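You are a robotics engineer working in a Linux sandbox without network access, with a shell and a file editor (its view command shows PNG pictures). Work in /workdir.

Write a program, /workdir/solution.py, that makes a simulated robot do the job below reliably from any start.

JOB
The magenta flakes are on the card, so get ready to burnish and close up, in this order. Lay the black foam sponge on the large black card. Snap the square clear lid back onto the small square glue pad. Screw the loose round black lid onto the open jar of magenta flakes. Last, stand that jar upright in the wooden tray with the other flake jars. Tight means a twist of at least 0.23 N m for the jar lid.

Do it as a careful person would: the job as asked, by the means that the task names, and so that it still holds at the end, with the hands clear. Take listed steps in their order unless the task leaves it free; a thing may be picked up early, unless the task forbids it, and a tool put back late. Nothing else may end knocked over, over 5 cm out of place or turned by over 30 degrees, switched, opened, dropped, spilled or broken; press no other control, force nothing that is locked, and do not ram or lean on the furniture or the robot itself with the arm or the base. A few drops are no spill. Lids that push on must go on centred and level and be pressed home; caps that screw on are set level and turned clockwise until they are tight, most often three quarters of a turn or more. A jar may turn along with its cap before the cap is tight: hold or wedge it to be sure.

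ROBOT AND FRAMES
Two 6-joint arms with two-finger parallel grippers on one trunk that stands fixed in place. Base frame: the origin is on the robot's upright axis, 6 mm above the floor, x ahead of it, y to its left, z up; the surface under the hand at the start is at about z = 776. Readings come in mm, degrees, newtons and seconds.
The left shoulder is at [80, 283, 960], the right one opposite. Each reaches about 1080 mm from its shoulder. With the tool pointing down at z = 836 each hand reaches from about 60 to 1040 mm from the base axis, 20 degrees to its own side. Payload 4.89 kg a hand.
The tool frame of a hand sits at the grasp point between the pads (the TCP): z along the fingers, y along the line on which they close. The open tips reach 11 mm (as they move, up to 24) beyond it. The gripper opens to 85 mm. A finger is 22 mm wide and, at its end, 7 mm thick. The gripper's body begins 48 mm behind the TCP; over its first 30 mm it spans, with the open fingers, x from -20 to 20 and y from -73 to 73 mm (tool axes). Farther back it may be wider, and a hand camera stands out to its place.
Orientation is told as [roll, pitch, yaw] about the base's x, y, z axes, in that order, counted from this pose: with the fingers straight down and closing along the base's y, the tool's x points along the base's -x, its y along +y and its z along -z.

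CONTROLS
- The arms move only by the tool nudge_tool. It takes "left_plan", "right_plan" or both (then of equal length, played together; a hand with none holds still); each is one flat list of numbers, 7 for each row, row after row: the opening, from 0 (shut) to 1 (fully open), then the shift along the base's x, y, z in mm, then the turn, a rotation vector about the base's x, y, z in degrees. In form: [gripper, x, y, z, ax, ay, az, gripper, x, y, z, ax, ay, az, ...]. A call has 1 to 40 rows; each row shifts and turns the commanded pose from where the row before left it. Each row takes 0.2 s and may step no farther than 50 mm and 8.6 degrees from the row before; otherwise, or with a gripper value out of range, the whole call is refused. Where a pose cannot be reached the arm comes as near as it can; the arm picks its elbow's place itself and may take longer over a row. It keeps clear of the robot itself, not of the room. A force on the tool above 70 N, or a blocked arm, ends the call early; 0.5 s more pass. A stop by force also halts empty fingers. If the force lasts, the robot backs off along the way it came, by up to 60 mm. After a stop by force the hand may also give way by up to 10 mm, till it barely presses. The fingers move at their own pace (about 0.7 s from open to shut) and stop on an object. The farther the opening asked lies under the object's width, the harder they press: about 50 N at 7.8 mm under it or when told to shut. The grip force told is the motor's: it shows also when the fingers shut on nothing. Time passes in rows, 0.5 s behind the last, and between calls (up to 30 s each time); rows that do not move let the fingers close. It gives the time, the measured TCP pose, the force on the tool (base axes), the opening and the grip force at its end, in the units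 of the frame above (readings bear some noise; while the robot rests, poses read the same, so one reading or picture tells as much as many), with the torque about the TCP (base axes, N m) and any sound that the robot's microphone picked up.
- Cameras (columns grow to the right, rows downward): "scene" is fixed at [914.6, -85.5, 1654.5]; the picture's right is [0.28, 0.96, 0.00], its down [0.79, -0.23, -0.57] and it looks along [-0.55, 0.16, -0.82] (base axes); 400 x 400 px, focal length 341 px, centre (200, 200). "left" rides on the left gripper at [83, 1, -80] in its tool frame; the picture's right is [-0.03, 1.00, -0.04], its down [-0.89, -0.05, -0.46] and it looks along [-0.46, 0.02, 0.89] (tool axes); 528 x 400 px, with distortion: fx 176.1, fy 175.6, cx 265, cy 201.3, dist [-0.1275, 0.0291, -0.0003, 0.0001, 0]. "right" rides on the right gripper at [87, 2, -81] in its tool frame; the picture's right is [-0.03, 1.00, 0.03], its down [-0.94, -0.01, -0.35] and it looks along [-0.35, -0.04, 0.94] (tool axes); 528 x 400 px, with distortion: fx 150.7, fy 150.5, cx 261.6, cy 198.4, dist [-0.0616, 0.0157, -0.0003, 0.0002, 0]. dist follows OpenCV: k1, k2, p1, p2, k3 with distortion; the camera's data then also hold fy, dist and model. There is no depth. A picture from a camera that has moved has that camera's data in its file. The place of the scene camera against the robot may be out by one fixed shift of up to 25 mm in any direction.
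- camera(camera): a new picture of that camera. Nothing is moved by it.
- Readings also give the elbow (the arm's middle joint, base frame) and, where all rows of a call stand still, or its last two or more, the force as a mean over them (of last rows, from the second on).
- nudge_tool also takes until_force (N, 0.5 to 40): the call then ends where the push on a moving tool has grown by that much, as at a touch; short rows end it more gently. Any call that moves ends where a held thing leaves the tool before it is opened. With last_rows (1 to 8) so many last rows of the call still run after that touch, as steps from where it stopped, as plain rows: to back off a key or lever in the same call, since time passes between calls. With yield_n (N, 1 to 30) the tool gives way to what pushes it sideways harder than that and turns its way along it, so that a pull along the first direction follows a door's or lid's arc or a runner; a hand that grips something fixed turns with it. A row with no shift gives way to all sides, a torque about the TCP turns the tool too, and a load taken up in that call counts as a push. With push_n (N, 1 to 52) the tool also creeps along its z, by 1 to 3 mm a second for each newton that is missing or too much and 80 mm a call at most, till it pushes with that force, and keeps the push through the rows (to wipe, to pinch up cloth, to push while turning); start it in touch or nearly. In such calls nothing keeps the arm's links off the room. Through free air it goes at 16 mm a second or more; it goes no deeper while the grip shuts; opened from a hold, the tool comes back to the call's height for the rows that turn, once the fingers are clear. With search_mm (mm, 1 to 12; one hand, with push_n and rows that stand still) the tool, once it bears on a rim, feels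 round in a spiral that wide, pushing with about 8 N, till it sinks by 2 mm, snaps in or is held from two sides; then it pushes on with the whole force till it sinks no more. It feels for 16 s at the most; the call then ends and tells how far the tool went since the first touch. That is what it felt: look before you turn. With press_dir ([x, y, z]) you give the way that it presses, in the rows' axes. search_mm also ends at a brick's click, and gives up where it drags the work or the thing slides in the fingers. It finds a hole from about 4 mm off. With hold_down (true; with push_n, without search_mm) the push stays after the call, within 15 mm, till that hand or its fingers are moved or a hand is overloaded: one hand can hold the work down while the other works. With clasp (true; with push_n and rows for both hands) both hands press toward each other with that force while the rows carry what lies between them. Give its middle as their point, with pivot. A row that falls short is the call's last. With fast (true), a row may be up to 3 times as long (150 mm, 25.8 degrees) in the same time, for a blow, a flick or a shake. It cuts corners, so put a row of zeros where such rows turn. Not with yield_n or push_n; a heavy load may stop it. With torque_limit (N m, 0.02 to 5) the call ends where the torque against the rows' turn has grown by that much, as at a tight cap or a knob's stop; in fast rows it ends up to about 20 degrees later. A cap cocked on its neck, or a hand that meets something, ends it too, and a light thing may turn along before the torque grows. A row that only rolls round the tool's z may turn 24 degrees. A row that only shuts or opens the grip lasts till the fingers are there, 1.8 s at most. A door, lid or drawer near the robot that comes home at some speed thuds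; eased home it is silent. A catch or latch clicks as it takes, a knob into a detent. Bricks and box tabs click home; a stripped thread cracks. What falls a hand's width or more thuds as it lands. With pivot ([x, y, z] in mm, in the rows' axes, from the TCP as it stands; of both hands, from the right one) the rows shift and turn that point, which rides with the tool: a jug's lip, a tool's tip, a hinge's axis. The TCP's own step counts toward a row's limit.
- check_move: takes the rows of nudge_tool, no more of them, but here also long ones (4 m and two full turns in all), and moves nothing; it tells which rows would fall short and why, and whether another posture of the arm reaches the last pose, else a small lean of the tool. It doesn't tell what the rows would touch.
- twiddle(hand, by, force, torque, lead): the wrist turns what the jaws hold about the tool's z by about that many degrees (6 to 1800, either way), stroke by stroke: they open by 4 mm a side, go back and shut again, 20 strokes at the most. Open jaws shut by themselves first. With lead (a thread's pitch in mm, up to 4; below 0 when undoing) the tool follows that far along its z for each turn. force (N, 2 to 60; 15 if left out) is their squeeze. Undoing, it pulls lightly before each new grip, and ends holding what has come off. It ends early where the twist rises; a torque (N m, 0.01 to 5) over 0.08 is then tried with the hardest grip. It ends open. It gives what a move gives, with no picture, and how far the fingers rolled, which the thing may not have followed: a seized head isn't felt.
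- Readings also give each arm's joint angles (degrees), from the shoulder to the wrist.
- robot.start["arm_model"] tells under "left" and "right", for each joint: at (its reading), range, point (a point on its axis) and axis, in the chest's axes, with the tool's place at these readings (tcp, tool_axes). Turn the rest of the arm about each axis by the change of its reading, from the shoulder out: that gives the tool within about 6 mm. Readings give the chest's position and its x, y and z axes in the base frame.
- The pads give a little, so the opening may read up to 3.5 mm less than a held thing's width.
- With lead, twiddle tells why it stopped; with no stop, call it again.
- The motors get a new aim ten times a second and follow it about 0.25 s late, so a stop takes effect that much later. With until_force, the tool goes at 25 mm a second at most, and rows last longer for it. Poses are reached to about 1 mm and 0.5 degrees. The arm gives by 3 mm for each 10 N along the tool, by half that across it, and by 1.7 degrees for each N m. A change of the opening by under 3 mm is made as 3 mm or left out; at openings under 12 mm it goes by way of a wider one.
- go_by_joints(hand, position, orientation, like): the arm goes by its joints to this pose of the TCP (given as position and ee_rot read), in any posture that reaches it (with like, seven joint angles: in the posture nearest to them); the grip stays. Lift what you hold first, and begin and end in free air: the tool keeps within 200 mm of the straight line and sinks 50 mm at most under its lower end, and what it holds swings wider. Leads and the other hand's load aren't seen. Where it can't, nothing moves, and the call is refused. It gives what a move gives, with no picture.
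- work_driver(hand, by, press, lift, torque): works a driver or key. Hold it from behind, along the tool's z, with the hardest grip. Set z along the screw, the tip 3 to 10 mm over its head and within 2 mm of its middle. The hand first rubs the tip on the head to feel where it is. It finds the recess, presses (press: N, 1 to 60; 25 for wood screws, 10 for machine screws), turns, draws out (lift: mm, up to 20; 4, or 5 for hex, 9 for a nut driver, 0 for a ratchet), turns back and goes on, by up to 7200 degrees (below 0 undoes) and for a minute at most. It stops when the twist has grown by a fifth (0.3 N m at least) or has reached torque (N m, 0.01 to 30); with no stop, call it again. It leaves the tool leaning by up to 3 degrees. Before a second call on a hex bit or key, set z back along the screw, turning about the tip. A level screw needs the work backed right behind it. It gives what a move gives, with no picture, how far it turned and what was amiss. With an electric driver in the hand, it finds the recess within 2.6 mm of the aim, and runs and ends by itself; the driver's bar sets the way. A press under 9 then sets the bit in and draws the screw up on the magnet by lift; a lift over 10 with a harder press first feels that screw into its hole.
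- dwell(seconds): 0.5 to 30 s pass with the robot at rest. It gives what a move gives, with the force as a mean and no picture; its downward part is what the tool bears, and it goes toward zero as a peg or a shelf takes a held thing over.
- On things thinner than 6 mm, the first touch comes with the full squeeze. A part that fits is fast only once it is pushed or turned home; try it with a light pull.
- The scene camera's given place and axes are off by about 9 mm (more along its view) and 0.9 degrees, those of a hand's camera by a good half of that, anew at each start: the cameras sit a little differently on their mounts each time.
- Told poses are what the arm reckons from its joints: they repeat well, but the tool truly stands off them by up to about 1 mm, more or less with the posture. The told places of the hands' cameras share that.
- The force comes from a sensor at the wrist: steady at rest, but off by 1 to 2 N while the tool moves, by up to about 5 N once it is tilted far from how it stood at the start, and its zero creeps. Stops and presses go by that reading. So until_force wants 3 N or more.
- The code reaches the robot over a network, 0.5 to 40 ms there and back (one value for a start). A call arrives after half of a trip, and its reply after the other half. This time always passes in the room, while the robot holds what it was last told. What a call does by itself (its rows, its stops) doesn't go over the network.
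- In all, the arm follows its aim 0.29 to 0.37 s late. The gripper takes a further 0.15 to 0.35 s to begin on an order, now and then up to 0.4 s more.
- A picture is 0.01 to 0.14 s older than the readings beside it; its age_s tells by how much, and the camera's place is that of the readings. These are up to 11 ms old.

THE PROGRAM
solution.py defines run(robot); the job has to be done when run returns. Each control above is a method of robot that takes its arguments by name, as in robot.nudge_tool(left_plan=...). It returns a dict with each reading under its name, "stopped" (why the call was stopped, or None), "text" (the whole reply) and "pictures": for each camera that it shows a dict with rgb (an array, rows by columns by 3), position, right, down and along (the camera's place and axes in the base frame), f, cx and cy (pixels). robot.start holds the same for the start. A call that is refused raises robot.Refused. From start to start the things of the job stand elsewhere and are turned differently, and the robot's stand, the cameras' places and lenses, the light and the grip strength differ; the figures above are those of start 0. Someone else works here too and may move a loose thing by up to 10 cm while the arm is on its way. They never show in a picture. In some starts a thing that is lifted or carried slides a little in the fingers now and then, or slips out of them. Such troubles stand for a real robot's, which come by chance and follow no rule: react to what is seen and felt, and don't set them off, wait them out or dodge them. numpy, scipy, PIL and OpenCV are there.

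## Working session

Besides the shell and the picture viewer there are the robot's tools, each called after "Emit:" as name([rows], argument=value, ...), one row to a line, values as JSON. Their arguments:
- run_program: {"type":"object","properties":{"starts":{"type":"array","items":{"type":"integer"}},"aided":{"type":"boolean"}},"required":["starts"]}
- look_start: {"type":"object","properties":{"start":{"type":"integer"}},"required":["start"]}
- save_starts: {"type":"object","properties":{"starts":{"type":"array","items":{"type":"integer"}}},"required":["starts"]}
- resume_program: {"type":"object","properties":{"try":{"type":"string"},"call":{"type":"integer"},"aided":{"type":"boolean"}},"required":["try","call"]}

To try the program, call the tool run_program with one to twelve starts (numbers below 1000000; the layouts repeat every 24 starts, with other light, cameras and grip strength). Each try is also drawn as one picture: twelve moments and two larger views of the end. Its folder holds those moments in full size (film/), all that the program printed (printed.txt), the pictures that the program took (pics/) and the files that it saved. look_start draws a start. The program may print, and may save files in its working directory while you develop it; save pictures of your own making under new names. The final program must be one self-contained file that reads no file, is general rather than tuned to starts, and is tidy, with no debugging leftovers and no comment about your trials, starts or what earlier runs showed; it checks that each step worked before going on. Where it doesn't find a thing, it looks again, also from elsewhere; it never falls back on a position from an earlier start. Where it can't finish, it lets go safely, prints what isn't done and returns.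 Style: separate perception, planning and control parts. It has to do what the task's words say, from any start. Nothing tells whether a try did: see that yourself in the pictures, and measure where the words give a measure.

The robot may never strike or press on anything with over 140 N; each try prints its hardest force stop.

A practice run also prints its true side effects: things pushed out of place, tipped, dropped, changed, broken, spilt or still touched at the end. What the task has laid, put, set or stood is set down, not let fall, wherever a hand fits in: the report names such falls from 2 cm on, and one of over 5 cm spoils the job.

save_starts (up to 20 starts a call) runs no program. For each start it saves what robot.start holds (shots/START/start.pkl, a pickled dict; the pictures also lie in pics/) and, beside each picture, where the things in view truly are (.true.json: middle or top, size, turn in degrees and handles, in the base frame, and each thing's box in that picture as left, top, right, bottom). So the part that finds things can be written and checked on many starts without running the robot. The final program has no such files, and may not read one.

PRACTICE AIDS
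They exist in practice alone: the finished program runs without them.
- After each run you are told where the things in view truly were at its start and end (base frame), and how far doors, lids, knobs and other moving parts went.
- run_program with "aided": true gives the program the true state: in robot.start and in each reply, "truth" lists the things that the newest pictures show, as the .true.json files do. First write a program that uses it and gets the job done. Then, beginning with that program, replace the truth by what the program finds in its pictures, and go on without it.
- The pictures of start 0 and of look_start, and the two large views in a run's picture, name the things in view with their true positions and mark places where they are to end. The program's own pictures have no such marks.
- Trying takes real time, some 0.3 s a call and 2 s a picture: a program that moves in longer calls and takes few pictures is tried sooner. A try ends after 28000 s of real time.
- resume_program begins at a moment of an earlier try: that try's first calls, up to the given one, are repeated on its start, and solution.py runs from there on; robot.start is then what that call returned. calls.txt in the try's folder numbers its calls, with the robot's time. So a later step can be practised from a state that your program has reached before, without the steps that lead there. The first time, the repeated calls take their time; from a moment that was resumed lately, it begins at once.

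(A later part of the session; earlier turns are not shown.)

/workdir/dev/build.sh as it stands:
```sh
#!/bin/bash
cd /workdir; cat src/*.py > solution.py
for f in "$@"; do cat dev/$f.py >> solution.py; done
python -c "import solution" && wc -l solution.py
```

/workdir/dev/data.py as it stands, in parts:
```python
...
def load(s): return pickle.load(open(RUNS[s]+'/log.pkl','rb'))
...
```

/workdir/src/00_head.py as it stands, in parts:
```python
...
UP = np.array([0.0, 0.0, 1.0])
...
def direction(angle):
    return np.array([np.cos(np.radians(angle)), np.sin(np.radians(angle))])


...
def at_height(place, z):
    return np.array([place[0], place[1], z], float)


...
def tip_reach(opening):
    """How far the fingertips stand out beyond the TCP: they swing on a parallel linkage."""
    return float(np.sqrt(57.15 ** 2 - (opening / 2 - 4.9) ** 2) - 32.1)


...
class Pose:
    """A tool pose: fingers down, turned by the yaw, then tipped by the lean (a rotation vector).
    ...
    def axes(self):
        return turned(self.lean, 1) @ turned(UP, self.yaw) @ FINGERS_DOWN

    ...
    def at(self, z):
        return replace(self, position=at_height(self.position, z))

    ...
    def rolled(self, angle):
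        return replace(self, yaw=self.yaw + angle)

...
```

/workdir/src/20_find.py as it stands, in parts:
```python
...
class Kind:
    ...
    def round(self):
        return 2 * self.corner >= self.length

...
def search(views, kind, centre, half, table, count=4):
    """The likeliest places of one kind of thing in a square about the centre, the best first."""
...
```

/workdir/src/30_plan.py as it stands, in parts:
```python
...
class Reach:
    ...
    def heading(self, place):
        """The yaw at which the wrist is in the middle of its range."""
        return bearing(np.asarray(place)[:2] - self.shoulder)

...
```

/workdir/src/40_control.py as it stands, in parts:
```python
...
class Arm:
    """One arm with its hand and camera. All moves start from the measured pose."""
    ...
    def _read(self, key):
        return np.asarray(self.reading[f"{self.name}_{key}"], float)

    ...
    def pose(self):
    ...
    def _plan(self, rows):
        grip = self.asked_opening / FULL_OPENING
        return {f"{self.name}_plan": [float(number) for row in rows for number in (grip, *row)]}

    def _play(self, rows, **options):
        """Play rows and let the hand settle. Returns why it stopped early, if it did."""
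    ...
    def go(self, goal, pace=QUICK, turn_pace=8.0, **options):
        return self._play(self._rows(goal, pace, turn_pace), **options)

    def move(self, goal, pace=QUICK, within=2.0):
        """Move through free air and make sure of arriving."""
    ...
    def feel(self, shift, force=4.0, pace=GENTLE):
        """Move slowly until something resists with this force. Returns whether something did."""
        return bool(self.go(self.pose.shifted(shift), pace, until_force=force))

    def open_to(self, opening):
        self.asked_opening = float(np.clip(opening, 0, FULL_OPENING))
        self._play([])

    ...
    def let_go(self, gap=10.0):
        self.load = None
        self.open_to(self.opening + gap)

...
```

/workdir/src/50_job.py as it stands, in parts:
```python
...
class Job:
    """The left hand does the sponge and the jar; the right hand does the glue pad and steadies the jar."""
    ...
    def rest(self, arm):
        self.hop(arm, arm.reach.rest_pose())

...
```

```bash
cd /workdir && ls dev && cat dev/data.py dev/mont.py && ls runs/009_start0 runs/010_start3 && sed -n 1,60p dev/t_h.py && nproc
```

```text
base.py
build.sh
cal.pkl
data.py
hook.py
mont.py
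sol.py
src_v0
t_c.py
t_cal.py
t_cams.py
t_f.py
t_g.py
t_h.py
t_i.py
t_l.py
t_m.py
t_s.py
t_v.py
import sys,glob,pickle,os,time
sys.path.insert(0,'/workdir/dev')
from mont import mont
import numpy as np
np.set_printoptions(precision=2,suppress=True,linewidth=170)
src=''.join(open(f).read() for f in sorted(glob.glob('/workdir/src/*.py')))
open('/workdir/dev/sol.py','w').write(src)
from sol import *
import sol
RUNS={int(d.split('start')[1]):d for d in sorted(glob.glob('/workdir/runs/009_*')+glob.glob('/workdir/runs/010_*'))}
def load(s): return pickle.load(open(RUNS[s]+'/log.pkl','rb'))
def mk(e,mount=None):
    h=e['cam']; st=e['state']
    if h=='scene': return View(e['pic'])
    R=Rotation.from_euler('xyz',st[h+'_ee_rot'],degrees=True).as_matrix()@FINGERS_DOWN
    return View(e['pic'],mount,(np.array(st[h+'_position']),R,st[h+'_width']))
def truth(L,upto=None):
    T={}
    z=[t for t in L[0]['state']['truth'] if t['name']=='mini stamp pad'][0]['foot_top_z'][0]
    for i,e in enumerate(L):
        for t in e['state']['truth']:
            n=t['name']
            if 'centre' not in t:
                if n!='wooden jar tray': continue
                t=dict(t,centre=t['top']); n='tray'
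            if n=='jar lid' and t['foot_top_z'][0]>z+8: continue
            if upto is None or i<=upto or n not in T: T[n]=t
    T['z']=z
    return T
CAL=pickle.load(open('/workdir/dev/cal.pkl','rb')) if os.path.exists('/workdir/dev/cal.pkl') else {}
def views(s,L,tag):
    return [mk(e,CAL[s,e['cam']][0] if e['cam']!='scene' else None) for e in L if e['tag'] in (tag if isinstance(tag,tuple) else (tag,))]
NAMES={'large black card':CARD,'tray':TRAY,'burnishing sponge':SPONGE,'mini stamp pad':GLUE_PAD,'pad lid':PAD_LID,'jar lid':JAR_LID,'magenta flake jar':OPEN_JAR}
def prep(s):
    L=load(s); z=truth(L)['z']
    for e in L:
        if e['cam']!='scene': e['view']=mk(e,CAL[s,e['cam']][0])
    for h in('left','right'):
        W=white_level([e['view'] for e in L if e['cam']==h and e['tag']=='survey'],z)
        for e in L:
            if e['cam']==h: e['view'].white=W
    return L,z
import cv2, numpy as np
def mont(ims,path,cols=3,scale=1,labels=None,interp=cv2.INTER_CUBIC):
    out=[]
    for i,im in enumerate(ims):
        im=np.clip(im,0,255).astype(np.uint8)
        if im.ndim==2: im=np.dstack([im]*3)
        im=cv2.resize(im,None,fx=scale,fy=scale,interpolation=interp if scale>=1 else cv2.INTER_AREA)
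        if labels is not None: cv2.putText(im,str(labels[i]),(3,14),cv2.FONT_HERSHEY_SIMPLEX,0.45,(255,0,0),1,cv2.LINE_AA)
        out.append(im)
    h=max(i.shape[0] for i in out); w=max(i.shape[1] for i in out)
    rows=-(-len(out)//cols); M=np.zeros((rows*h,cols*w,3),np.uint8)
    for i,im in enumerate(out): M[i//cols*h:i//cols*h+im.shape[0],i%cols*w:i%cols*w+im.shape[1]]=im
    cv2.imwrite(path,M[...,::-1])
runs/009_start0:
calls.txt
film
film.png
log.pkl
pics
printed.txt
solution.py

runs/010_start3:
calls.txt
film
film.png
log.pkl
pics
printed.txt
solution.py
from data import *
k=PAD_LID;n='pad lid'
for s in sorted(RUNS):
    L,z=prep(s); T=truth(L,9)
    V=[e['view'] for e in L if e['tag']=='survey' and e['cam']!='scene']
    t=time.time(); F=faint_spots(V,(500,0),520,z); dt=time.time()-t
    print('%2d %.1fs '%(s,dt)+' | '.join('%s%.2f %s'%('*' if distance(f.place,T[n]['centre'])<20 else ' ',f.score,(f.place-T[n]['centre'][:2]).round()) for f in F[:3]))
    I=[i for i,e in enumerate(L) if e['tag']==n+' top']; out=[]
    for J in [[i] for i in I]+[I]:
        TT=truth(L,J[0]); T=TT[n]; V=[L[i]['view'] for i in J]
        F=[f for f in search(V,k,T['centre'],110,z) if distance(f.place,TT['mini stamp pad']['centre'])>40]; g=[f for f in F if distance(f.place,T['centre'])<12]; o=[f for f in F if distance(f.place,T['centre'])>=12]
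        if not g: out.append('MISS'); continue
        f=fit(V,g[0],z); f2=fit(V,o[0],z)
        out.append('%.2f %.2f (%.2f %.2f) d%5.1f %5.1f y%5.1f s%.3f'%(g[0].score,f.score,o[0].score,f2.score,*(f.place-T['centre'][:2]),wrap(f.yaw-T['yaw'],k.period),f.scale))
    print('      ',' | '.join(out))
2
```

```bash
cd /workdir && grep -nE "^ *[0-9]+.* (23[3-8]|30[3-7])\.[0-9]" runs/012_start8/calls.txt | cut -c1-160 | head -20; head -3 runs/012_start8/calls.txt | cut -c1-200; python - <<'E'
import json,glob,collections
C=collections.defaultdict(list)
for d in sorted(glob.glob('shots/*')):
    seen=set()
    for f in glob.glob(d+'/**/*.true.json',recursive=True):
        J=json.load(open(f)); J=J if isinstance(J,list) else J.get('things',J)
        for t in J:
            if t['name'] in('pad lid','jar lid','burnishing sponge','mini stamp pad','magenta flake jar'):
                C[t['name']].append((t.get('tilt'),tuple(t.get('size',[]))))
for k,v in C.items(): print(k,collections.Counter(x[0] for x in v), collections.Counter(x[1] for x in v).most_common(6))
E
```

```text
126:126 234.3 s nudge_tool
127:127 238.0 s nudge_tool
162:162 303.6 s nudge_tool
163:163 307.6 s nudge_tool
1 1.1 s nudge_tool
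2 3.5 s nudge_tool
3 6.2 s nudge_tool
burnishing sponge Counter({None: 120}) [((), 120)]
mini stamp pad Counter({0: 120}) [((35.0, 35.0, 15.0), 120)]
magenta flake jar Counter({0: 117}) [((39.0, 39.0, 27.0), 117)]
jar lid Counter({0: 288}) [((42.0, 42.0, 11.0), 288)]
pad lid Counter({0: 66}) [((35.0, 35.0, 12.0), 66)]
```

```bash
cd /workdir && grep -E "Trouble|Done|locate|snap|lower_load" runs/012_start5/printed.txt | cut -c1-220 | head -40
```

```text
Done: look over the bench.
 133.8 locate  left sponge  -> [<sponge [852.9 231.3] y-60.5 s1.030 q0.91>,V2] TRUE [853.0, 232.0, 800.0] yNone tNone 
 171.2 locate  left sponge  -> [<sponge [684.  -46.7] y-60.8 s1.056 q0.80>,V2] TRUE [684.0, -47.0, 800.0] yNone tNone 
Done: lay the sponge on the card.
 187.4 locate  right glue pad  -> [<glue pad [ 297.3 -153.3] y8.0 s0.995 q0.91>,V2] TRUE [297.0, -154.0, 791.0] y-82.0 t0 [784.0, 799.0]
 196.5 locate  right clear lid  -> [<clear lid [ 422.6 -279.1] y-4.1 s1.007 q0.72>,V2] TRUE [423.0, -280.0, 790.0] y-94.0 t0 [784.0, 796.0]
 227.2 lower_load  right  -> 7.09 
 230.9   play right 19 {'until_force': 32.0} stopped in row 16  | P([ 297.1 -152.9  815.8] 8.2 [-0.2 -0.1]) F[ 1.3 -0.6  1.3] tw0.03 w34.7 sq55.7 snap TRUE [297.0, -153.0, 796.0] y-82.0 t0 [790.0, 802.0]
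Done: snap the clear lid onto the glue pad.
 248.1 locate  left wooden tray  -> [<wooden tray [473.8 253.3] y12.5 s0.998 q0.78>,V2] TRUE [474.0, 254.0, 788.0] y-168.0 tNone 
 257.5 locate  left open jar  -> [<open jar [527.8  38.7] y-0.7 s0.980 q0.95>,V2] TRUE [528.0, 39.0, 797.0] y37.0 t0 [784.0, 811.0]
 266.1 locate  left black lid  -> [<black lid [439.7 -30.5] y1.7 s1.001 q0.96>,V2] TRUE [440.0, -31.0, 789.0] y-96.0 t0 [784.0, 795.0]
 297.5 lower_load  left  -> 20.11 
Done: screw the black lid onto the jar.
 386.2 lower_load  left  -> 3.80 
Trouble while trying to stand the jar in the tray: the wooden tray is not to be found.
Trouble while trying to stand the jar in the tray: the wooden tray is not to be found.
Trouble while trying to stand the jar in the tray: the wooden tray is not to be found.
Trouble while trying to stand the jar in the tray: the wooden tray is not to be found.
Trouble while trying to stand the jar in the tray: the wooden tray is not to be found.
```

```bash
cd /workdir && cat > dev/exp1.py <<'E'


np.set_printoptions(precision=1, suppress=True, linewidth=200)
def st(tag,a):
    T={t['name']:t for t in a.reading.get('truth',[])}
    print(tag,a.pose.position,'F',a._read('contact_force'),'T',a._read('torque')*10,'w%.1f sq%.0f'%(a.opening,a.squeeze),a.reading.get('heard',''),(a.reading['stopped'] or '')[:60],
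      [(T[n]['centre'],T[n]['yaw'],T[n]['tilt']) for n in ('pad lid','mini stamp pad') if n in T])
def run(robot):
    a=Arm(robot,'right'); a.asked_opening=0
    a.open_to(0); st('shut',a)
    for f in (10,20,30,35,40,45,50):
        a.go(a.pose,push_n=f); st('push%d'%f,a)
        if 'snap' in a.heard: break
    print(a.reading['text'])
E
dev/build.sh exp1
```

```text
1229 solution.py
```

Emit:
resume_program(try="012_start8", call=126, aided=true)

```text
start 8: the program ran to its end; ended at 241 s after 5 calls; force stops 0; side effects: glue pad/cap is still touched; picture: runs/013_start8/film.png
truly, at the start (base frame, mm): burnishing sponge middle [969.0, 105.0, 795.0]; large black card middle [807.0, -175.0, 782.0], its own corners [[699.0, -31.0, 782.0], [699.0, -317.0, 781.0], [915.0, -318.0, 782.0], [915.0, -32.0, 782.0]], 100% lying open; mini stamp pad middle [501.0, -287.0, 786.0], turned -86.0 degrees; magenta flake jar middle [590.0, 202.0, 792.0], turned -156.0 degrees; wooden jar tray top [593.0, 364.0, 783.0], turned -27.0 degrees; pad lid middle [531.0, -410.0, 785.0], turned -55.0 degrees; jar lid middle [562.0, -166.0, 784.0], turned -95.0 degrees; glue pen middle [750.0, -424.0, 787.0], turned -99.0 degrees; jar lid middle [535.0, 363.0, 806.0], turned 6.0 degrees; pen cap middle [798.0, -433.0, 787.0], turned -99.0 degrees; soft mop brush middle [741.0, 250.0, 787.0], turned -174.0 degrees; jar lid middle [605.0, 388.0, 806.0], turned -44.0 degrees; wooden jar tray middle [593.0, 364.0, 788.0], turned -27.0 degrees; jar lid middle [559.0, 411.0, 806.0], turned -69.0 degrees; paper sheet middle [830.0, -146.0, 781.0], its own corners [[720.0, -8.0, 781.0], [724.0, -287.0, 781.0], [940.0, -284.0, 781.0], [936.0, -5.0, 781.0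]], 100% lying open; paper sheet middle [839.0, -147.0, 781.0], its own corners [[729.0, -9.0, 781.0], [733.0, -289.0, 781.0], [949.0, -285.0, 784.0], [945.0, -6.0, 781.0]], 100% lying open
truly, at the end (base frame, mm): burnishing sponge middle [814.0, -180.0, 795.0]; large black card middle [807.0, -175.0, 782.0], its own corners [[699.0, -31.0, 782.0], [699.0, -317.0, 781.0], [915.0, -318.0, 782.0], [915.0, -32.0, 782.0]], 100% lying open; mini stamp pad middle [503.0, -287.0, 786.0], turned -86.0 degrees; magenta flake jar middle [590.0, 202.0, 792.0], turned -156.0 degrees; wooden jar tray top [593.0, 364.0, 783.0], turned -27.0 degrees; pad lid middle [503.0, -287.0, 791.0], turned -86.0 degrees; jar lid middle [562.0, -166.0, 784.0], turned -95.0 degrees; jar lid middle [559.0, 411.0, 806.0], turned -69.0 degrees; jar lid middle [535.0, 363.0, 806.0], turned 6.0 degrees; jar lid middle [605.0, 388.0, 806.0], turned -44.0 degrees; glue pen middle [750.0, -424.0, 787.0], turned -99.0 degrees; wooden jar tray middle [593.0, 364.0, 788.0], turned -27.0 degrees; pen cap middle [798.0, -433.0, 787.0], turned -99.0 degrees; paper sheet middle [830.0, -146.0, 781.0], its own corners [[720.0, -8.0, 781.0], [724.0, -287.0, 781.0], [940.0, -284.0, 781.0], [936.0, -5.0, 781.0]], 100% lying open; paper sheet middle [839.0, -147.0, 781.0], its own corners [[729.0, -9.0, 781.0], [733.0, -289.0, 781.0], [949.0, -285.0, 784.0], [945.0, -6.0, 782.0]], 100% lying open; small dish middle [821.0, 465.0, 793.0], turned -59.0 degrees
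truly, parts that move: box dust tab turns from 95 (shut) to 0 (open) degrees: -0 at the start, -0 to -0 on the way, -0 at the end; dial turns from 0 (shut) to 355 (open) degrees: 0 at the start, 0 to 0 on the way, 0 at the end; window box lid turns from 0 (shut) to 170 (open) degrees: -0 at the start, -0 to -0 on the way, -0 at the end; box flap turns from 0 (shut) to 150 (open) degrees: 88 at the start, 88 to 88 on the way, 88 at the end
shut [ 500.8 -287.1  812.4] F [ 0.  -0.3  0.1] T [ 0.6 -0.2  0.1] w34.8 sq61   [([502.0, -287.0, 792.0], -86.0, 0), ([502.0, -287.0, 786.0], -86.0, 0)]
push10 [ 501.7 -287.   812.1] F [-1.3 -0.3 10.1] T [ 0.2 -0.3  0.1] w34.8 sq61   [([502.0, -287.0, 792.0], -86.0, 0), ([502.0, -287.0, 786.0], -86.0, 0)]
push20 [ 502.1 -286.9  812. ] F [-2.  -1.3 20.3] T [0.1 0.  0. ] w34.8 sq61   [([503.0, -287.0, 792.0], -86.0, 0), ([502.0, -287.0, 786.0], -86.0, 0)]
push30 [ 502.3 -287.1  811.9] F [-2.9  0.1 30.5] T [0.3 0.6 0.1] w34.8 sq62   [([503.0, -287.0, 792.0], -86.0, 0), ([503.0, -287.0, 786.0], -86.0, 0)]
push35 [ 502.5 -287.   811. ] F [-3.8  0.7 32.7] T [-0.3  1.   0. ] w34.8 sq61 snap  [([503.0, -287.0, 791.0], -86.0, 0), ([503.0, -287.0, 786.0], -86.0, 0)]
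time: 240.9
left_position: [429.4, 480.5, 976.6]
left_ee_rot: [0.2, 0.0, -0.1]
left_contact_force: [-0.1, -0.3, 0.4]
left_mean force: [-0.14, -0.33, 0.37]
left_torque: [0.04, -0.05, 0.0]
left_width: 85.2
left_grasp_force: 0.1
left_joint angles: [-30.1, -15.2, 0.0, 128.0, 112.8, 90.2, -30.1]
left_elbow: [-32.9, 358.0, 1369.9]
right_position: [502.5, -287.0, 811.0]
right_ee_rot: [-0.1, -0.2, 3.8]
right_contact_force: [-3.8, 0.7, 32.7]
right_mean force: [-3.77, 0.43, 32.48]
right_torque: [-0.03, 0.1, 0.0]
right_width: 34.8
right_grasp_force: 61.4
right_joint angles: [-0.1, 15.3, 0.0, 128.8, 144.3, 90.1, -3.9]
right_elbow: [171.9, -413.0, 1370.0]
right joints allow a turn about the tool's z of: [170.0, -170.0]
chest position: [-0.6, 0.4, 959.9]
chest axes: [[1.0, 0.0, 0.0006], [0.0, 1.0, -0.0003], [-0.0006, 0.0003, 1.0]]
heard: snap
```

```bash
cd /workdir && python - <<'E'
s=open('dev/exp1.py').read()
i=s.index('def run')
open('dev/exp0.py','w').write(s[:i])
open('dev/exp1.py','w').write('''
def run(robot):
    a=Arm(robot,'right'); a.asked_opening=30
    p=a.pose; table=778.5
    a.open_to(45); st('open',a)
    a.move(p.at(table+25+25),within=.5)
    a.open_to(0); st('shut',a)
    a.feel(-12*UP); st('touch',a); print(a.pose.z-tip_reach(0)-table)
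    for f in (20,30,40,52):
        a.go(a.pose,push_n=f); st('push%d'%f,a)
        if 'snap' in a.heard: break
    print(a.pose.z-tip_reach(0)-table)
    if 'snap' not in a.heard:
        a._play([np.zeros(6)]*3,push_n=50,search_mm=3); st('search',a); print(a.reading['text'][:300])
''')
E
dev/build.sh exp0 exp1
```

```text
1236 solution.py
```

Emit:
resume_program(try="012_start8", call=162, aided=true)

```text
start 8: the program ran to its end; ended at 315 s after 8 calls; force stops 0; side effects: glue pad/cap is still touched; picture: runs/014_start8/film.png
truly, at the start (base frame, mm): burnishing sponge middle [969.0, 105.0, 795.0]; large black card middle [807.0, -175.0, 782.0], its own corners [[699.0, -31.0, 782.0], [699.0, -317.0, 781.0], [915.0, -318.0, 782.0], [915.0, -32.0, 782.0]], 100% lying open; mini stamp pad middle [501.0, -287.0, 786.0], turned -86.0 degrees; magenta flake jar middle [590.0, 202.0, 792.0], turned -156.0 degrees; wooden jar tray top [593.0, 364.0, 783.0], turned -27.0 degrees; pad lid middle [531.0, -410.0, 785.0], turned -55.0 degrees; jar lid middle [562.0, -166.0, 784.0], turned -95.0 degrees; glue pen middle [750.0, -424.0, 787.0], turned -99.0 degrees; jar lid middle [535.0, 363.0, 806.0], turned 6.0 degrees; pen cap middle [798.0, -433.0, 787.0], turned -99.0 degrees; soft mop brush middle [741.0, 250.0, 787.0], turned -174.0 degrees; jar lid middle [605.0, 388.0, 806.0], turned -44.0 degrees; wooden jar tray middle [593.0, 364.0, 788.0], turned -27.0 degrees; jar lid middle [559.0, 411.0, 806.0], turned -69.0 degrees; paper sheet middle [830.0, -146.0, 781.0], its own corners [[720.0, -8.0, 781.0], [724.0, -287.0, 781.0], [940.0, -284.0, 781.0], [936.0, -5.0, 781.0]], 100% lying open; paper sheet middle [839.0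, -147.0, 781.0], its own corners [[729.0, -9.0, 781.0], [733.0, -289.0, 781.0], [949.0, -285.0, 784.0], [945.0, -6.0, 781.0]], 100% lying open
truly, at the end (base frame, mm): burnishing sponge middle [814.0, -180.0, 795.0]; large black card middle [807.0, -175.0, 782.0], its own corners [[699.0, -31.0, 782.0], [699.0, -317.0, 781.0], [915.0, -318.0, 782.0], [915.0, -32.0, 782.0]], 100% lying open; mini stamp pad middle [505.0, -287.0, 786.0], turned -90.0 degrees; magenta flake jar middle [590.0, 202.0, 792.0], turned -156.0 degrees; wooden jar tray top [593.0, 364.0, 783.0], turned -27.0 degrees; pad lid middle [505.0, -287.0, 791.0], turned -89.0 degrees; jar lid middle [562.0, -166.0, 784.0], turned -95.0 degrees; jar lid middle [559.0, 411.0, 806.0], turned -69.0 degrees; jar lid middle [535.0, 363.0, 806.0], turned 6.0 degrees; jar lid middle [605.0, 388.0, 806.0], turned -44.0 degrees; glue pen middle [750.0, -424.0, 787.0], turned -99.0 degrees; wooden jar tray middle [593.0, 364.0, 788.0], turned -27.0 degrees; pen cap middle [798.0, -433.0, 787.0], turned -99.0 degrees; paper sheet middle [830.0, -146.0, 781.0], its own corners [[720.0, -8.0, 781.0], [724.0, -287.0, 781.0], [940.0, -284.0, 781.0], [936.0, -5.0, 781.0]], 100% lying open; paper sheet middle [839.0, -147.0, 781.0], its own corners [[729.0, -9.0, 781.0], [733.0, -289.0, 781.0], [949.0, -285.0, 784.0], [945.0, -6.0, 782.0]], 100% lying open; small dish middle [821.0, 465.0, 793.0], turned -59.0 degrees
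open [ 502.  -287.6  813.8] F [-0.4  0.  -0.1] T [ 0.  -0.8 -0.2] w45.3 sq0   [([503.0, -287.0, 792.0], -89.0, 0), ([503.0, -288.0, 786.0], -90.0, 0)]
shut [ 502.1 -287.6  829. ] F [-0.4 -0.4 -0.1] T [ 0.6 -0.8 -0.3] w0.0 sq45   [([503.0, -287.0, 792.0], -89.0, 0), ([503.0, -288.0, 786.0], -90.0, 0)]
touch [ 501.6 -287.1  822. ] F [ 0.1 -0.6  0.7] T [ 0.9 -0.1  0. ] w0.0 sq54  stopped in row 7 (right hand): the force on the tool changed [([503.0, -287.0, 792.0], -89.0, 0), ([503.0, -288.0, 786.0], -90.0, 0)]
18.660448719716783
push20 [ 502.6 -286.9  821.6] F [-3.2 -1.2 21.1] T [0.7 0.4 0. ] w0.0 sq54   [([504.0, -287.0, 792.0], -89.0, 0), ([503.0, -287.0, 786.0], -90.0, 0)]
push30 [ 502.9 -287.2  821.4] F [-3.2 -0.5 31.4] T [1.  0.7 0. ] w0.0 sq54   [([504.0, -287.0, 792.0], -89.0, 0), ([504.0, -287.0, 786.0], -90.0, 0)]
push40 [ 503.8 -287.3  820.3] F [-3.2 -1.7 38.8] T [0.9 0.5 0. ] w0.0 sq54 snap  [([505.0, -287.0, 791.0], -89.0, 0), ([505.0, -287.0, 786.0], -90.0, 0)]
16.960448719716737
```

```bash
cd /workdir && grep -E " (49[0-9]|50[0-6])\.[0-9] s" runs/012_start8/calls.txt; grep -hE "turned to" runs/012_*/printed.txt; cat > dev/exp1.py <<'E'

def run(robot):
    a=Arm(robot,'left'); h=Arm(robot,'right'); a.asked_opening=0; h.asked_opening=62
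    def st(tag):
        r=max((a.reading,h.reading),key=lambda r:r['time']); a.reading=h.reading=r
        z=a.pose.axes[:,2]
        T={t['name']:t for t in r.get('truth',[]) if 'centre' in t and abs(t['centre'][0]-480)<30 and abs(t['centre'][1])<40}
        print(tag,'yaw%.1f'%a.pose.yaw,a.pose.position,'L %.2f R %.2f'%(a._read('torque')@z,h._read('torque')@z),a._read('contact_force'),h._read('contact_force'),r.get('heard',''),[T[n]['yaw'] for n in('jar lid','magenta flake jar') if n in T])
    st('start'); h.open_to(0); st('held'); p=a.pose
    for k in range(1,15):
        a.go(p.rolled(-2*k)); st(k)
        if abs(h._read('torque')@p.axes[:,2])>1.0: break
    a.let_go(); st('open')
    for k in (0,1,2,3): a.go(p.rolled(-30*k)); st('free')
E
dev/build.sh exp0 exp1
```

```text
254 490.1 s nudge_tool
255 492.0 s nudge_tool
256 497.0 s nudge_tool
257 498.7 s nudge_tool
258 502.0 s nudge_tool
259 504.4 s nudge_tool
260 505.4 s nudge_tool
261 506.5 s nudge_tool
The jar's lid is turned to 0.62 N m.
The jar's lid is turned to 0.57 N m.
The jar's lid is turned to 0.61 N m.
1236 solution.py
```

Emit:
resume_program(try="012_start8", call=258, aided=true)

```text
start 8: the program ran to its end; ended at 530 s after 18 calls; force stops 0; side effects: magenta jar is still touched; picture: runs/015_start8/film.png
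truly, at the start (base frame, mm): burnishing sponge middle [969.0, 105.0, 795.0]; large black card middle [807.0, -175.0, 782.0], its own corners [[699.0, -31.0, 782.0], [699.0, -317.0, 781.0], [915.0, -318.0, 782.0], [915.0, -32.0, 782.0]], 100% lying open; mini stamp pad middle [501.0, -287.0, 786.0], turned -86.0 degrees; magenta flake jar middle [590.0, 202.0, 792.0], turned -156.0 degrees; wooden jar tray top [593.0, 364.0, 783.0], turned -27.0 degrees; pad lid middle [531.0, -410.0, 785.0], turned -55.0 degrees; jar lid middle [562.0, -166.0, 784.0], turned -95.0 degrees; glue pen middle [750.0, -424.0, 787.0], turned -99.0 degrees; jar lid middle [535.0, 363.0, 806.0], turned 6.0 degrees; pen cap middle [798.0, -433.0, 787.0], turned -99.0 degrees; soft mop brush middle [741.0, 250.0, 787.0], turned -174.0 degrees; jar lid middle [605.0, 388.0, 806.0], turned -44.0 degrees; wooden jar tray middle [593.0, 364.0, 788.0], turned -27.0 degrees; jar lid middle [559.0, 411.0, 806.0], turned -69.0 degrees; paper sheet middle [830.0, -146.0, 781.0], its own corners [[720.0, -8.0, 781.0], [724.0, -287.0, 781.0], [940.0, -284.0, 781.0], [936.0, -5.0, 781.0]], 100% lying open; paper sheet middle [839.0, -147.0, 781.0], its own corners [[729.0, -9.0, 781.0], [733.0, -289.0, 781.0], [949.0, -285.0, 784.0], [945.0, -6.0, 781.0]], 100% lying open
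truly, at the end (base frame, mm): burnishing sponge middle [814.0, -180.0, 795.0]; large black card middle [807.0, -175.0, 782.0], its own corners [[699.0, -31.0, 782.0], [699.0, -317.0, 781.0], [915.0, -318.0, 782.0], [915.0, -32.0, 782.0]], 100% lying open; mini stamp pad middle [502.0, -288.0, 786.0], turned -89.0 degrees; magenta flake jar middle [479.0, 7.0, 839.0], turned -167.0 degrees; wooden jar tray top [593.0, 364.0, 783.0], turned -27.0 degrees; jar lid middle [479.0, 12.0, 847.0], turned 36.0 degrees; soft mop brush middle [741.0, 250.0, 787.0], turned -174.0 degrees; jar lid middle [535.0, 363.0, 806.0], turned 6.0 degrees; wooden jar tray middle [593.0, 364.0, 788.0], turned -27.0 degrees; paper sheet middle [830.0, -146.0, 781.0], its own corners [[720.0, -8.0, 781.0], [724.0, -287.0, 781.0], [940.0, -284.0, 781.0], [936.0, -5.0, 781.0]], 100% lying open; paper sheet middle [839.0, -147.0, 781.0], its own corners [[729.0, -9.0, 781.0], [733.0, -289.0, 781.0], [949.0, -285.0, 784.0], [945.0, -6.0, 782.0]], 100% lying open; jar lid middle [605.0, 388.0, 806.0], turned -44.0 degrees; jar lid middle [559.0, 411.0, 806.0], turned -69.0 degrees; ring stamp middle [828.0, 213.0, 803.0], turned -64.0 degrees
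truly, parts that move: kitchen scale tare button slides from 0 (shut) to 2 (open) mm: -0 at the start, -0 to -0 on the way, -0 at the end
start yaw-40.2 [479.2  20.7 862.9] L -0.03 R 0.13 [ 2.9  3.3 -0.8] [-0.7  1.1 -1.2]  [57.0, -166.0]
held yaw-40.2 [479.4  20.7 862.9] L -0.01 R 0.14 [ 3.6  3.7 -0.5] [-1.9  0.7 -1.3]  [57.0, -166.0]
1 yaw-42.2 [479.6  20.8 862.7] L -0.23 R 0.36 [3.5 3.4 0. ] [-1.7  1.  -1.6]  [54.0, -167.0]
2 yaw-44.1 [479.4  20.2 862.9] L -0.26 R 0.35 [ 4.3  4.9 -0.1] [-2.4 -0.5 -1.4]  [53.0, -167.0]
3 yaw-45.9 [479.5  20.7 862.8] L -0.29 R 0.41 [4.  3.1 0. ] [-2.7  1.1 -1.5]  [51.0, -167.0]
4 yaw-48.3 [479.4  20.7 862.9] L -0.33 R 0.42 [ 4.4  2.5 -0.1] [-2.8  1.9 -1.5]  [48.0, -167.0]
5 yaw-50.1 [479.4  20.8 862.9] L -0.36 R 0.45 [4.7 2.2 0. ] [-2.8  2.  -1.4]  [46.0, -167.0]
6 yaw-52.2 [479.6  20.7 862.9] L -0.40 R 0.46 [ 3.9  2.6 -0.2] [-1.9  1.8 -1.7]  [44.0, -167.0]
7 yaw-53.8 [479.2  20.9 862.9] L -0.43 R 0.49 [ 5.3  1.9 -0.2] [-3.2  2.5 -1.6]  [43.0, -167.0]
8 yaw-56.2 [479.5  20.7 862.9] L -0.45 R 0.53 [ 3.8  2.5 -0.1] [-2.2  2.1 -1.4]  [40.0, -167.0]
9 yaw-58.3 [479.2  20.9 862.9] L -0.45 R 0.57 [ 5.2  1.6 -0.2] [-3.4  2.6 -1.6]  [38.0, -167.0]
10 yaw-60.1 [479.6  20.6 863.1] L -0.46 R 0.59 [3.7 1.7 0. ] [-2.2  1.9 -1.4]  [37.0, -167.0]
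11 yaw-62.1 [479.5  20.7 863.1] L -0.58 R 0.68 [ 4.1  2.1 -0.3] [-2.6  2.3 -1.5]  [35.0, -167.0]
12 yaw-63.2 [479.3  20.6 863.3] L -1.01 R 1.12 [5.6 0.6 0.3] [-3.9  3.8 -1.5]  [34.0, -168.0]
open yaw-62.7 [479.7  20.4 863. ] L -0.03 R 0.13 [ 2.6  3.7 -0.5] [-0.9  1.2 -1.5]  [36.0, -167.0]
free yaw-42.2 [478.7  21.1 862.9] L -0.02 R 0.13 [ 2.5  3.6 -0.4] [-0.9  1.  -1.5]  [36.0, -167.0]
free yaw-70.2 [479.3  20.8 863. ] L -0.06 R 0.13 [ 2.3  3.5 -0.3] [-0.9  1.  -1.4]  [36.0, -167.0]
free yaw-100.2 [479.1  20.8 862.9] L -0.02 R 0.16 [ 3.2  3.5 -0.5] [-1.1  1.  -1.5]  [36.0, -167.0]
free yaw-130.2 [479.6  20.6 862.8] L -0.03 R 0.16 [ 2.5  3.6 -0.1] [-1.1  0.9 -1.5]  [36.0, -167.0]
```

```bash
cd /workdir && grep -h "MOVE FAIL" runs/012_start0/printed.txt | head -3 | cut -c1-420; cat > dev/exp1.py <<'E'

def run(robot):
    job=Job(robot)
    for a in job.arms: job.rest(a)
    a=job.left; a.move(Pose(np.array([450.,100,940]),-25.))
    f=open('debug.txt','w'); why={}
    for y in (-350,-280,-200,-120,0,120,200,280,360,440):
        line='%5d '%y
        for x in (170,200,230,260,300,340):
            for d in (-150,-90,0,90,150):
                h=a.reach.heading((x,y)); p=a.pose
                P=[p,Pose(np.array([x+100.,y,940]),(p.yaw+h+d)/2),Pose(np.array([x+100.,y,940]),h+d)]+[Pose(np.array([x,y,z],float),h+d) for z in(940,850,800)]
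                rows=[[*(q.position-p.position),0,0,q.yaw-p.yaw] for p,q in zip(P,P[1:])]
                t=robot.check_move(**a._plan(rows))['text']
                ok='every row is in reach' in t
                line+='.' if ok else 'X'
                if not ok: f.write('%d %d %d %s\n'%(x,y,d,t.replace('\n',' ')))
            line+=' '
        print(line)
E
dev/build.sh exp1
```

```text
MOVE FAIL left P([  87.  -181.6  893.2] -169.3 [0. 0.]) | P([ 169.  -162.6  893.8] -80.3 [ 0.  -0.2]) F[ 0.2 -0.7  0.1] tw0.02 w85.1 sq0.1  [66.4, 21.1, 0.0, 103.2, 124.4, 90.2, -13.9] time: 243.6
MOVE FAIL left P([  86.9 -191.7  893.2] -169.4 [0. 0.]) | P([ 201.7 -164.6  893.8] -45.3 [-0.1 -0.3]) F[ 0.1 -0.9  0.3] tw-0.00 w85.1 sq0.1  [63.6, 22.1, 0.0, 101.8, 124.2, 90.2, 18.2] time: 298.1
MOVE FAIL left P([ 201.7 -164.5  976. ] -45.3 [-0.1 -0.3]) | P([ 201.7 -164.5  893.8] -45.3 [-0.1 -0.3]) F[-0.1 -0.5  0.2] tw-0.00 w85.1 sq0.0  [63.6, 22.1, 0.0, 101.8, 124.2, 90.2, 18.2] time: 304.1
1234 solution.py
```

Emit:
run_program(starts=[0], aided=true)

```text
start 0: the program ran to its end; ended at 16 s after 303 calls; force stops 0; side effects: none; picture: runs/016_start0/film.png
truly, at the start (base frame, mm): burnishing sponge middle [742.0, 281.0, 789.0]; large black card middle [610.0, -14.0, 776.0], its own corners [[487.0, 117.0, 776.0], [517.0, -167.0, 776.0], [732.0, -145.0, 777.0], [702.0, 140.0, 776.0]], 100% lying open; mini stamp pad middle [311.0, -191.0, 781.0], turned 52.0 degrees; magenta flake jar middle [365.0, 173.0, 787.0], turned 146.0 degrees; wooden jar tray top [311.0, 327.0, 777.0], turned -176.0 degrees; heart stamp middle [630.0, 373.0, 798.0], turned -110.0 degrees; pen cap middle [627.0, -272.0, 782.0], turned -93.0 degrees; ring stamp middle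 [544.0, 421.0, 798.0], turned -71.0 degrees; soft mop brush middle [497.0, 402.0, 781.0], turned -6.0 degrees; glue pen middle [579.0, -268.0, 782.0], turned -93.0 degrees; small non-stick sheet middle [789.0, -290.0, 776.0], its own corners [[825.0, -201.0, 776.0], [694.0, -274.0, 776.0], [753.0, -379.0, 776.0], [884.0, -306.0, 776.0]], 100% lying open; star stamp middle [720.0, 476.0, 798.0], turned -137.0 degrees; jar lid middle [619.0, 544.0, 797.0], turned -48.0 degrees; blister tray middle [734.0, 278.0, 784.0], turned -77.0 degrees; jar lid middle [361.0, 357.0, 801.0], turned -143.0 degrees; jar lid middle [364.0, 304.0, 801.0], turned 142.0 degrees
truly, at the end (base frame, mm): burnishing sponge middle [742.0, 281.0, 789.0]; large black card middle [610.0, -14.0, 776.0], its own corners [[487.0, 117.0, 776.0], [517.0, -167.0, 776.0], [732.0, -145.0, 777.0], [702.0, 140.0, 776.0]], 100% lying open; mini stamp pad middle [311.0, -191.0, 781.0], turned 52.0 degrees; magenta flake jar middle [365.0, 173.0, 787.0], turned 146.0 degrees; wooden jar tray top [311.0, 327.0, 777.0], turned -176.0 degrees; jar lid middle [364.0, -31.0, 779.0], turned -89.0 degrees; paper sheet middle [629.0, 17.0, 776.0], its own corners [[505.0, 143.0, 776.0], [539.0, -134.0, 776.0], [753.0, -109.0, 776.0], [720.0, 169.0, 776.0]], 100% lying open; jar lid middle [364.0, 304.0, 801.0], turned 142.0 degrees; paper sheet middle [638.0, 17.0, 776.0], its own corners [[514.0, 143.0, 776.0], [548.0, -135.0, 776.0], [762.0, -109.0, 779.0], [729.0, 168.0, 776.0]], 100% lying open; gold flake jar middle [364.0, 304.0, 791.0], turned 142.0 degrees; card blank middle [591.0, -571.0, 774.0], its own corners [[514.0, -524.0, 774.0], [521.0, -629.0, 774.0], [669.0, -618.0, 774.0], [661.0, -513.0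, 774.0]], 100% lying open; jar lid middle [312.0, 300.0, 801.0], turned 167.0 degrees; pad lid middle [374.0, -281.0, 780.0], turned -123.0 degrees; silver flake jar middle [312.0, 300.0, 791.0], turned 167.0 degrees; jar lid middle [361.0, 357.0, 801.0], turned -143.0 degrees; wooden jar tray middle [311.0, 327.0, 782.0], turned -176.0 degrees
 -350 XXXXX XXXXX XXXXX XXXXX XXXXX XXXXX 
 -280 XXXXX XXXXX XXXXX XXXXX ...X. ..... 
 -200 XXXXX XXXXX X.XXX ...X. ..... ..... 
 -120 XXXXX X.X.X ..... ..... ..... ..... 
    0 XXXXX X.X.X ..... ..... ..... ..... 
  120 XXXXX X.X.X X.... X.... ..... ..... 
  200 XXXXX XXXXX X.... X.... X.... ..... 
  280 XXXXX XXXXX XXXXX XXXXX X.... ..... 
  360 XXXXX XXXXX XXXXX XXXXX XXXXX X.... 
  440 XXXXX XXXXX XXXXX XXXXX XXXXX X....
```

```bash
cd /workdir && grep -E "^(260 -200|260 280|300 360|300 440|300 -280|230 120|200 0|340 360|340 -350) " runs/016_start0/debug.txt | awk '!s[$1 $2]++' | cut -c1-520; python - <<'E'
import json,glob
import numpy as np
for s in range(20):
    T={}
    for d in (s,s+24):
      for f in glob.glob('shots/%d/**/*.true.json'%d,recursive=True):
        J=json.load(open(f)); J=J if isinstance(J,list) else J.get('things',J)
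        z=[t for t in J if t['name']=='mini stamp pad']
        for t in J:
            if 'centre' not in t: continue
            if t['name']=='jar lid' and (not z or t['foot_top_z'][0]>z[0]['foot_top_z'][0]+8): continue
            T.setdefault(t['name'],t)
    print('%2d'%s,' '.join('%s %-12s'%(n.split()[-2][:3]+n.split()[-1][:3],'%d,%d'%tuple(T[n]['centre'][:2]) if n in T else '-') for n in('mini stamp pad','pad lid','jar lid','magenta flake jar','wooden jar tray','large black card','burnishing sponge')))
E
```

```text
340 -350 -150 left hand would fall short: row 3, 4 (row 3: the arm would meet the other arm; short by 23.0 mm and 0.0 degrees; another posture of the arm reaches the last pose)
300 -280 90 left hand would fall short: row 4, 5 (row 4: the arm would meet the other arm; short by 46.0 mm and 0.0 degrees; another posture of the arm reaches the last pose)
260 -200 90 left hand would fall short: row 3, 4, 5 (row 3: the arm would meet the other arm; short by 4.0 mm and 0.0 degrees; another posture of the arm reaches the last pose)
200 0 -150 left hand would fall short: row 5 (row 5: the arm would meet the robot's body; short by 13.0 mm and 0.0 degrees; no clear posture reaches the last pose from here; it does with the tool turned by [-11.0, 10.0, 0.0] degrees about the base axes)
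230 120 -150 left hand would fall short: row 2, 3 (row 2: joint 6 at its end (1 is at the shoulder); short by 2.0 mm and 6.0 degrees; another posture of the arm reaches the last pose)
260 280 -150 left hand would fall short: row 2, 3, 4, 5 (row 2: joint 6 at its end (1 is at the shoulder); short by 1.0 mm and 8.0 degrees; another posture of the arm reaches the last pose)
300 360 -150 left hand would fall short: row 3, 4, 5 (row 3: joint 6 at its end (1 is at the shoulder); short by 91.0 mm and 1.0 degrees; another posture of the arm reaches the last pose)
340 360 -150 left hand would fall short: row 3, 4, 5 (row 3: joint 6 at its end (1 is at the shoulder); short by 26.0 mm and 1.0 degrees; another posture of the arm reaches the last pose)
300 440 -150 left hand would fall short: row 3, 4, 5 (row 3: joint 6 at its end (1 is at the shoulder); short by 56.0 mm and 0.0 degrees; no clear posture reaches the last pose from here; it does with the tool turned by [12.0, 9.0, 0.0] degrees about the base axes)
 0 stapad 311,-191     padlid -            jarlid -            flajar 365,173      jartra -            blacar 610,-14      burspo 742,281     
 1 stapad 255,-130     padlid 352,-281     jarlid -            flajar 375,69       jartra -            blacar 611,-31      burspo 756,257     
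 2 stapad 435,-264     padlid 524,-374     jarlid 527,-144     flajar 448,103      jartra 423,369      blacar 772,-125     burspo 901,171     
 3 stapad 357,-140     padlid 377,-311     jarlid -            flajar 318,5        jartra -            blacar 623,-62      burspo 774,223     
 4 stapad 360,34       padlid 395,-248     jarlid 383,-18      flajar 455,-24      jartra -            blacar 628,0        burspo 759,296     
 5 stapad 297,-154     padlid 423,-280     jarlid -            flajar 528,39       jartra 474,254      blacar 685,-44      burspo 853,232     
 6 stapad 311,-44      padlid 352,-284     jarlid -            flajar 454,18       jartra -            blacar 612,-56      burspo 768,227     
 7 stapad 461,-354     padlid 396,-294     jarlid -            flajar 262,113      jartra -            blacar 633,-16      burspo 755,283     
 8 stapad 501,-287     padlid 531,-410     jarlid 562,-166     flajar 590,202      jartra 593,364      blacar 807,-175     burspo 969,105     
 9 stapad 434,-92      padlid 336,-294     jarlid -            flajar 263,-8       jartra -            blacar 591,-34      burspo 733,256     
10 stapad 401,-366     padlid 400,-306     jarlid 398,-72      flajar 481,-122     jartra 436,270      blacar 644,-66      burspo 789,223     
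11 stapad 323,-222     padlid -            jarlid -            flajar 478,273      jartra -            blacar 658,-22      burspo 815,260     
12 stapad 339,58       padlid 367,-256     jarlid 403,-19      flajar 374,-83      jartra -            blacar 648,-34      burspo 817,241     
13 stapad 393,-131     padlid 514,-301     jarlid 511,-70      flajar 572,-86      jartra 476,310      blacar 755,-47      burspo 880,251     
14 stapad 336,-330     padlid 440,-265     jarlid -            flajar 461,225      jartra 423,447      blacar 673,-10      burspo 802,286     
15 stapad 371,-298     padlid -            jarlid -            flajar 244,213      jartra -            blacar 610,5        burspo 762,290     
16 stapad 271,-169     padlid 355,-225     jarlid -            flajar 451,4        jartra -            blacar 613,22       burspo 751,314     
17 stapad 318,-196     padlid 399,-310     jarlid -            flajar 359,171      jartra 473,371      blacar 658,-86      burspo 825,190     
18 stapad 358,-213     padlid 449,-175     jarlid 422,56       flajar 439,154      jartra -            blacar 665,93       burspo 772,398     
19 stapad 416,-181     padlid 506,-283     jarlid 488,-58      flajar 450,50       jartra 493,224      blacar 731,-22      burspo 841,282     
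```

```bash
cd /workdir && grep -E "^(300 440 0|260 280 0|230 360 0|300 360 0|200 200 0|230 280 0|170 120 0|260 440 0|200 120 90) " runs/016_start0/debug.txt | cut -c1-330; python - <<'E'
import pickle
s=pickle.load(open('shots/0/start.pkl','rb'))
m=s['arm_model']['left']
for k,v in m.items(): print(k,v)
E
```

```text
170 120 0 left hand would fall short: row 5 (row 5: the arm would meet the robot's body; short by 13.0 mm and 0.0 degrees; no clear posture reaches the last pose from here; it does with the tool turned by [-5.0, 14.0, 0.0] degrees about the base axes)
200 200 0 left hand would fall short: row 5 (row 5: the arm would meet the robot's body; short by 13.0 mm and 0.0 degrees; no clear posture reaches the last pose from here; it does with the tool turned by [-8.0, 13.0, 0.0] degrees about the base axes)
230 280 0 left hand would fall short: row 5 (row 5: the arm would meet the robot's body; short by 53.0 mm and 0.0 degrees; another posture of the arm reaches the last pose)
260 280 0 left hand would fall short: row 5 (row 5: the arm would meet the robot's body; short by 29.0 mm and 0.0 degrees; no clear posture reaches the last pose from here; it does with the tool turned by [-3.0, 15.0, 0.0] degrees about the base axes)
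230 360 0 left hand would fall short: row 3, 4, 5 (row 3: the arm would meet the robot's body; short by 13.0 mm and 0.0 degrees; another posture of the arm reaches the last pose)
300 360 0 left hand would fall short: row 5 (row 5: the arm would meet the robot's body; short by 25.0 mm and 0.0 degrees; no clear posture reaches the last pose from here; it does with the tool turned by [-8.0, 13.0, 0.0] degrees about the base axes)
260 440 0 left hand would fall short: row 3, 4, 5 (row 3: the arm would meet the robot's body; short by 9.0 mm and 0.0 degrees; another posture of the arm reaches the last pose)
300 440 0 left hand would fall short: row 5 (row 5: the arm would meet the robot's body; short by 33.0 mm and 0.0 degrees; no clear posture reaches the last pose from here; it does with the tool turned by [-11.0, 10.0, 0.0] degrees about the base axes)
at [-8.22, 5.92, 0.0, 106.72, 112.71, 89.98, -8.13]
range [[-170.0, 170.0], [-95.0, 112.0], [0.0, 0.0], [2.0, 164.0], [-66.0, 273.0], [-170.0, 170.0], [-175.0, 175.0]]
point [[60.0, 420.0, 0.0], [79.7, 283.4, 0.0], [79.7, 283.4, 0.0], [104.4, 419.3, 422.7], [462.5, 471.0, 271.8], [480.6, 345.3, 271.8], [579.7, 359.6, 171.9]]
axis [[0.0, 0.0, -1.0], [-0.1429, 0.9897, 0.0], [0.0, 0.0, 0.0], [-0.1429, 0.9897, 0.0], [0.1429, -0.9897, 0.0], [0.9897, 0.1429, 0.0012], [-0.0012, 0.0002, 1.0]]
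slides [False, False, False, False, False, False, False]
tcp [579.9, 359.6, 29.9]
tool_axes [[-1.0, -0.0016, -0.0012], [-0.0016, 1.0, -0.0002], [0.0012, -0.0002, -1.0]]
```

```bash
cd /workdir && python - <<'E'
import json,glob
import numpy as np
for d in list(range(20))+list(range(24,44)):
    tr=None; J2={}
    for f in glob.glob('shots/%d/**/*.true.json'%d,recursive=True):
        J=json.load(open(f)); J=J if isinstance(J,list) else J.get('things',J)
        for t in J:
            if t['name']=='wooden jar tray': tr=t
            if t['name']=='jar lid' or (t['name'].endswith('flake jar') and 'magenta' not in t['name']): J2[tuple(np.round(np.array(t['centre'][:2])/8))]=t['centre'][:2]
    c=np.array(tr.get('centre',tr.get('top'))[:2]); a=np.radians(tr['yaw']); R=np.array([[np.cos(a),-np.sin(a)],[np.sin(a),np.cos(a)]])
    loc=[(np.array(p)-c)@R for p in J2.values()]; loc=[l for l in loc if abs(l[0])<80 and abs(l[1])<55]
    g=np.stack(np.meshgrid(np.arange(-54,55.),np.arange(-29,30.)),-1).reshape(-1,2)
    ok=np.all([np.linalg.norm(g-l,axis=1)>47 for l in loc],0) if loc else np.ones(len(g),bool)
    r=np.linalg.norm(g[ok]@R.T+c-[60,420],axis=1)
    if np.linalg.norm(c-[60,420])<370: print(d,c,tr['yaw'],'r %.0f'%np.linalg.norm(c-[60,420]),[tuple(l.round().astype(int).tolist()) for l in loc],'free r %.0f..%.0f'%(r.min(),r.max()))
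E
cat > dev/exp1.py <<'E'

def run(robot):
    import re
    job=Job(robot)
    for a in job.arms: job.rest(a)
    for a in job.arms:
      s=a.reach.side; print(a.reach.shoulder)
      for b in (-50,-25,0,25):
        for dy in (-90,0,90,150):
          line='%4d %4d: '%(b,dy)
          for z in (795,815,830,850,900,976):
            p=a.pose; h=s*(b+28+dy)
            P=[p]+[Pose(at_height(a.reach.shoulder+r*direction(s*b),z),h) for r in [400]+list(range(300,170,-5))]
            rows=[[*(q.position-p.position),0,0,q.yaw-p.yaw] for p,q in zip(P,P[1:])]
            t=robot.check_move(**a._plan(rows))['text']
            m=re.search(r'short: row (\d+)',t)
            line+='%5d'%(300-5*(int(m.group(1))-3)) if m else '   ok'
          if s>0 or dy==0: print(line)
E
dev/build.sh exp1
```

```text
0 [311. 327.] -176.0 r 268 [(-52, -26), (-51, 27)] free r 207..284
1 [388. 374.] 177.0 r 331 [(-52, 27)] free r 276..384
2 [423. 369.] -115.0 r 367 [(-1, 27)] free r 326..412
3 [284. 141.] 176.0 r 358 [(-52, -27), (-52, 27)] free r 301..383
4 [337. 225.] -110.0 r 339 [(-52, 28), (1, 28), (-52, -26)] free r 309..383
6 [308. 397.] -142.0 r 249 [] free r 191..309
7 [335. 224.] 158.0 r 338 [(-52, -28), (-53, 26)] free r 279..350
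9 [281. 134.] 11.0 r 361 [(0, 26)] free r 313..413
14 [423. 447.] -1.0 r 364 [(0, 27)] free r 309..421
15 [338. 361.] 164.0 r 284 [(-51, -27), (-52, 27)] free r 229..297
16 [303. 224.] -94.0 r 312 [(-52, 26)] free r 259..368
18 [387. 379.] 162.0 r 330 [(-52, -26)] free r 272..380
24 [311. 327.] -176.0 r 268 [(-51, 27), (-52, -26)] free r 207..284
25 [388. 374.] 177.0 r 331 [(-52, 27), (1, 27)] free r 276..384
26 [423. 369.] -115.0 r 367 [(-1, 27), (-52, 27), (-53, -27)] free r 326..384
27 [284. 141.] 176.0 r 358 [] free r 301..416
28 [337. 225.] -110.0 r 339 [] free r 300..383
30 [308. 397.] -142.0 r 249 [] free r 191..309
31 [335. 224.] 158.0 r 338 [(-52, -28), (-53, 26)] free r 279..350
33 [281. 134.] 11.0 r 361 [] free r 313..413
38 [423. 447.] -1.0 r 364 [] free r 309..421
39 [338. 361.] 164.0 r 284 [(-51, -27)] free r 229..338
40 [303. 224.] -94.0 r 312 [(0, 27), (-52, 26)] free r 259..368
42 [387. 379.] 162.0 r 330 [(-52, -26)] free r 272..380
1233 solution.py
```

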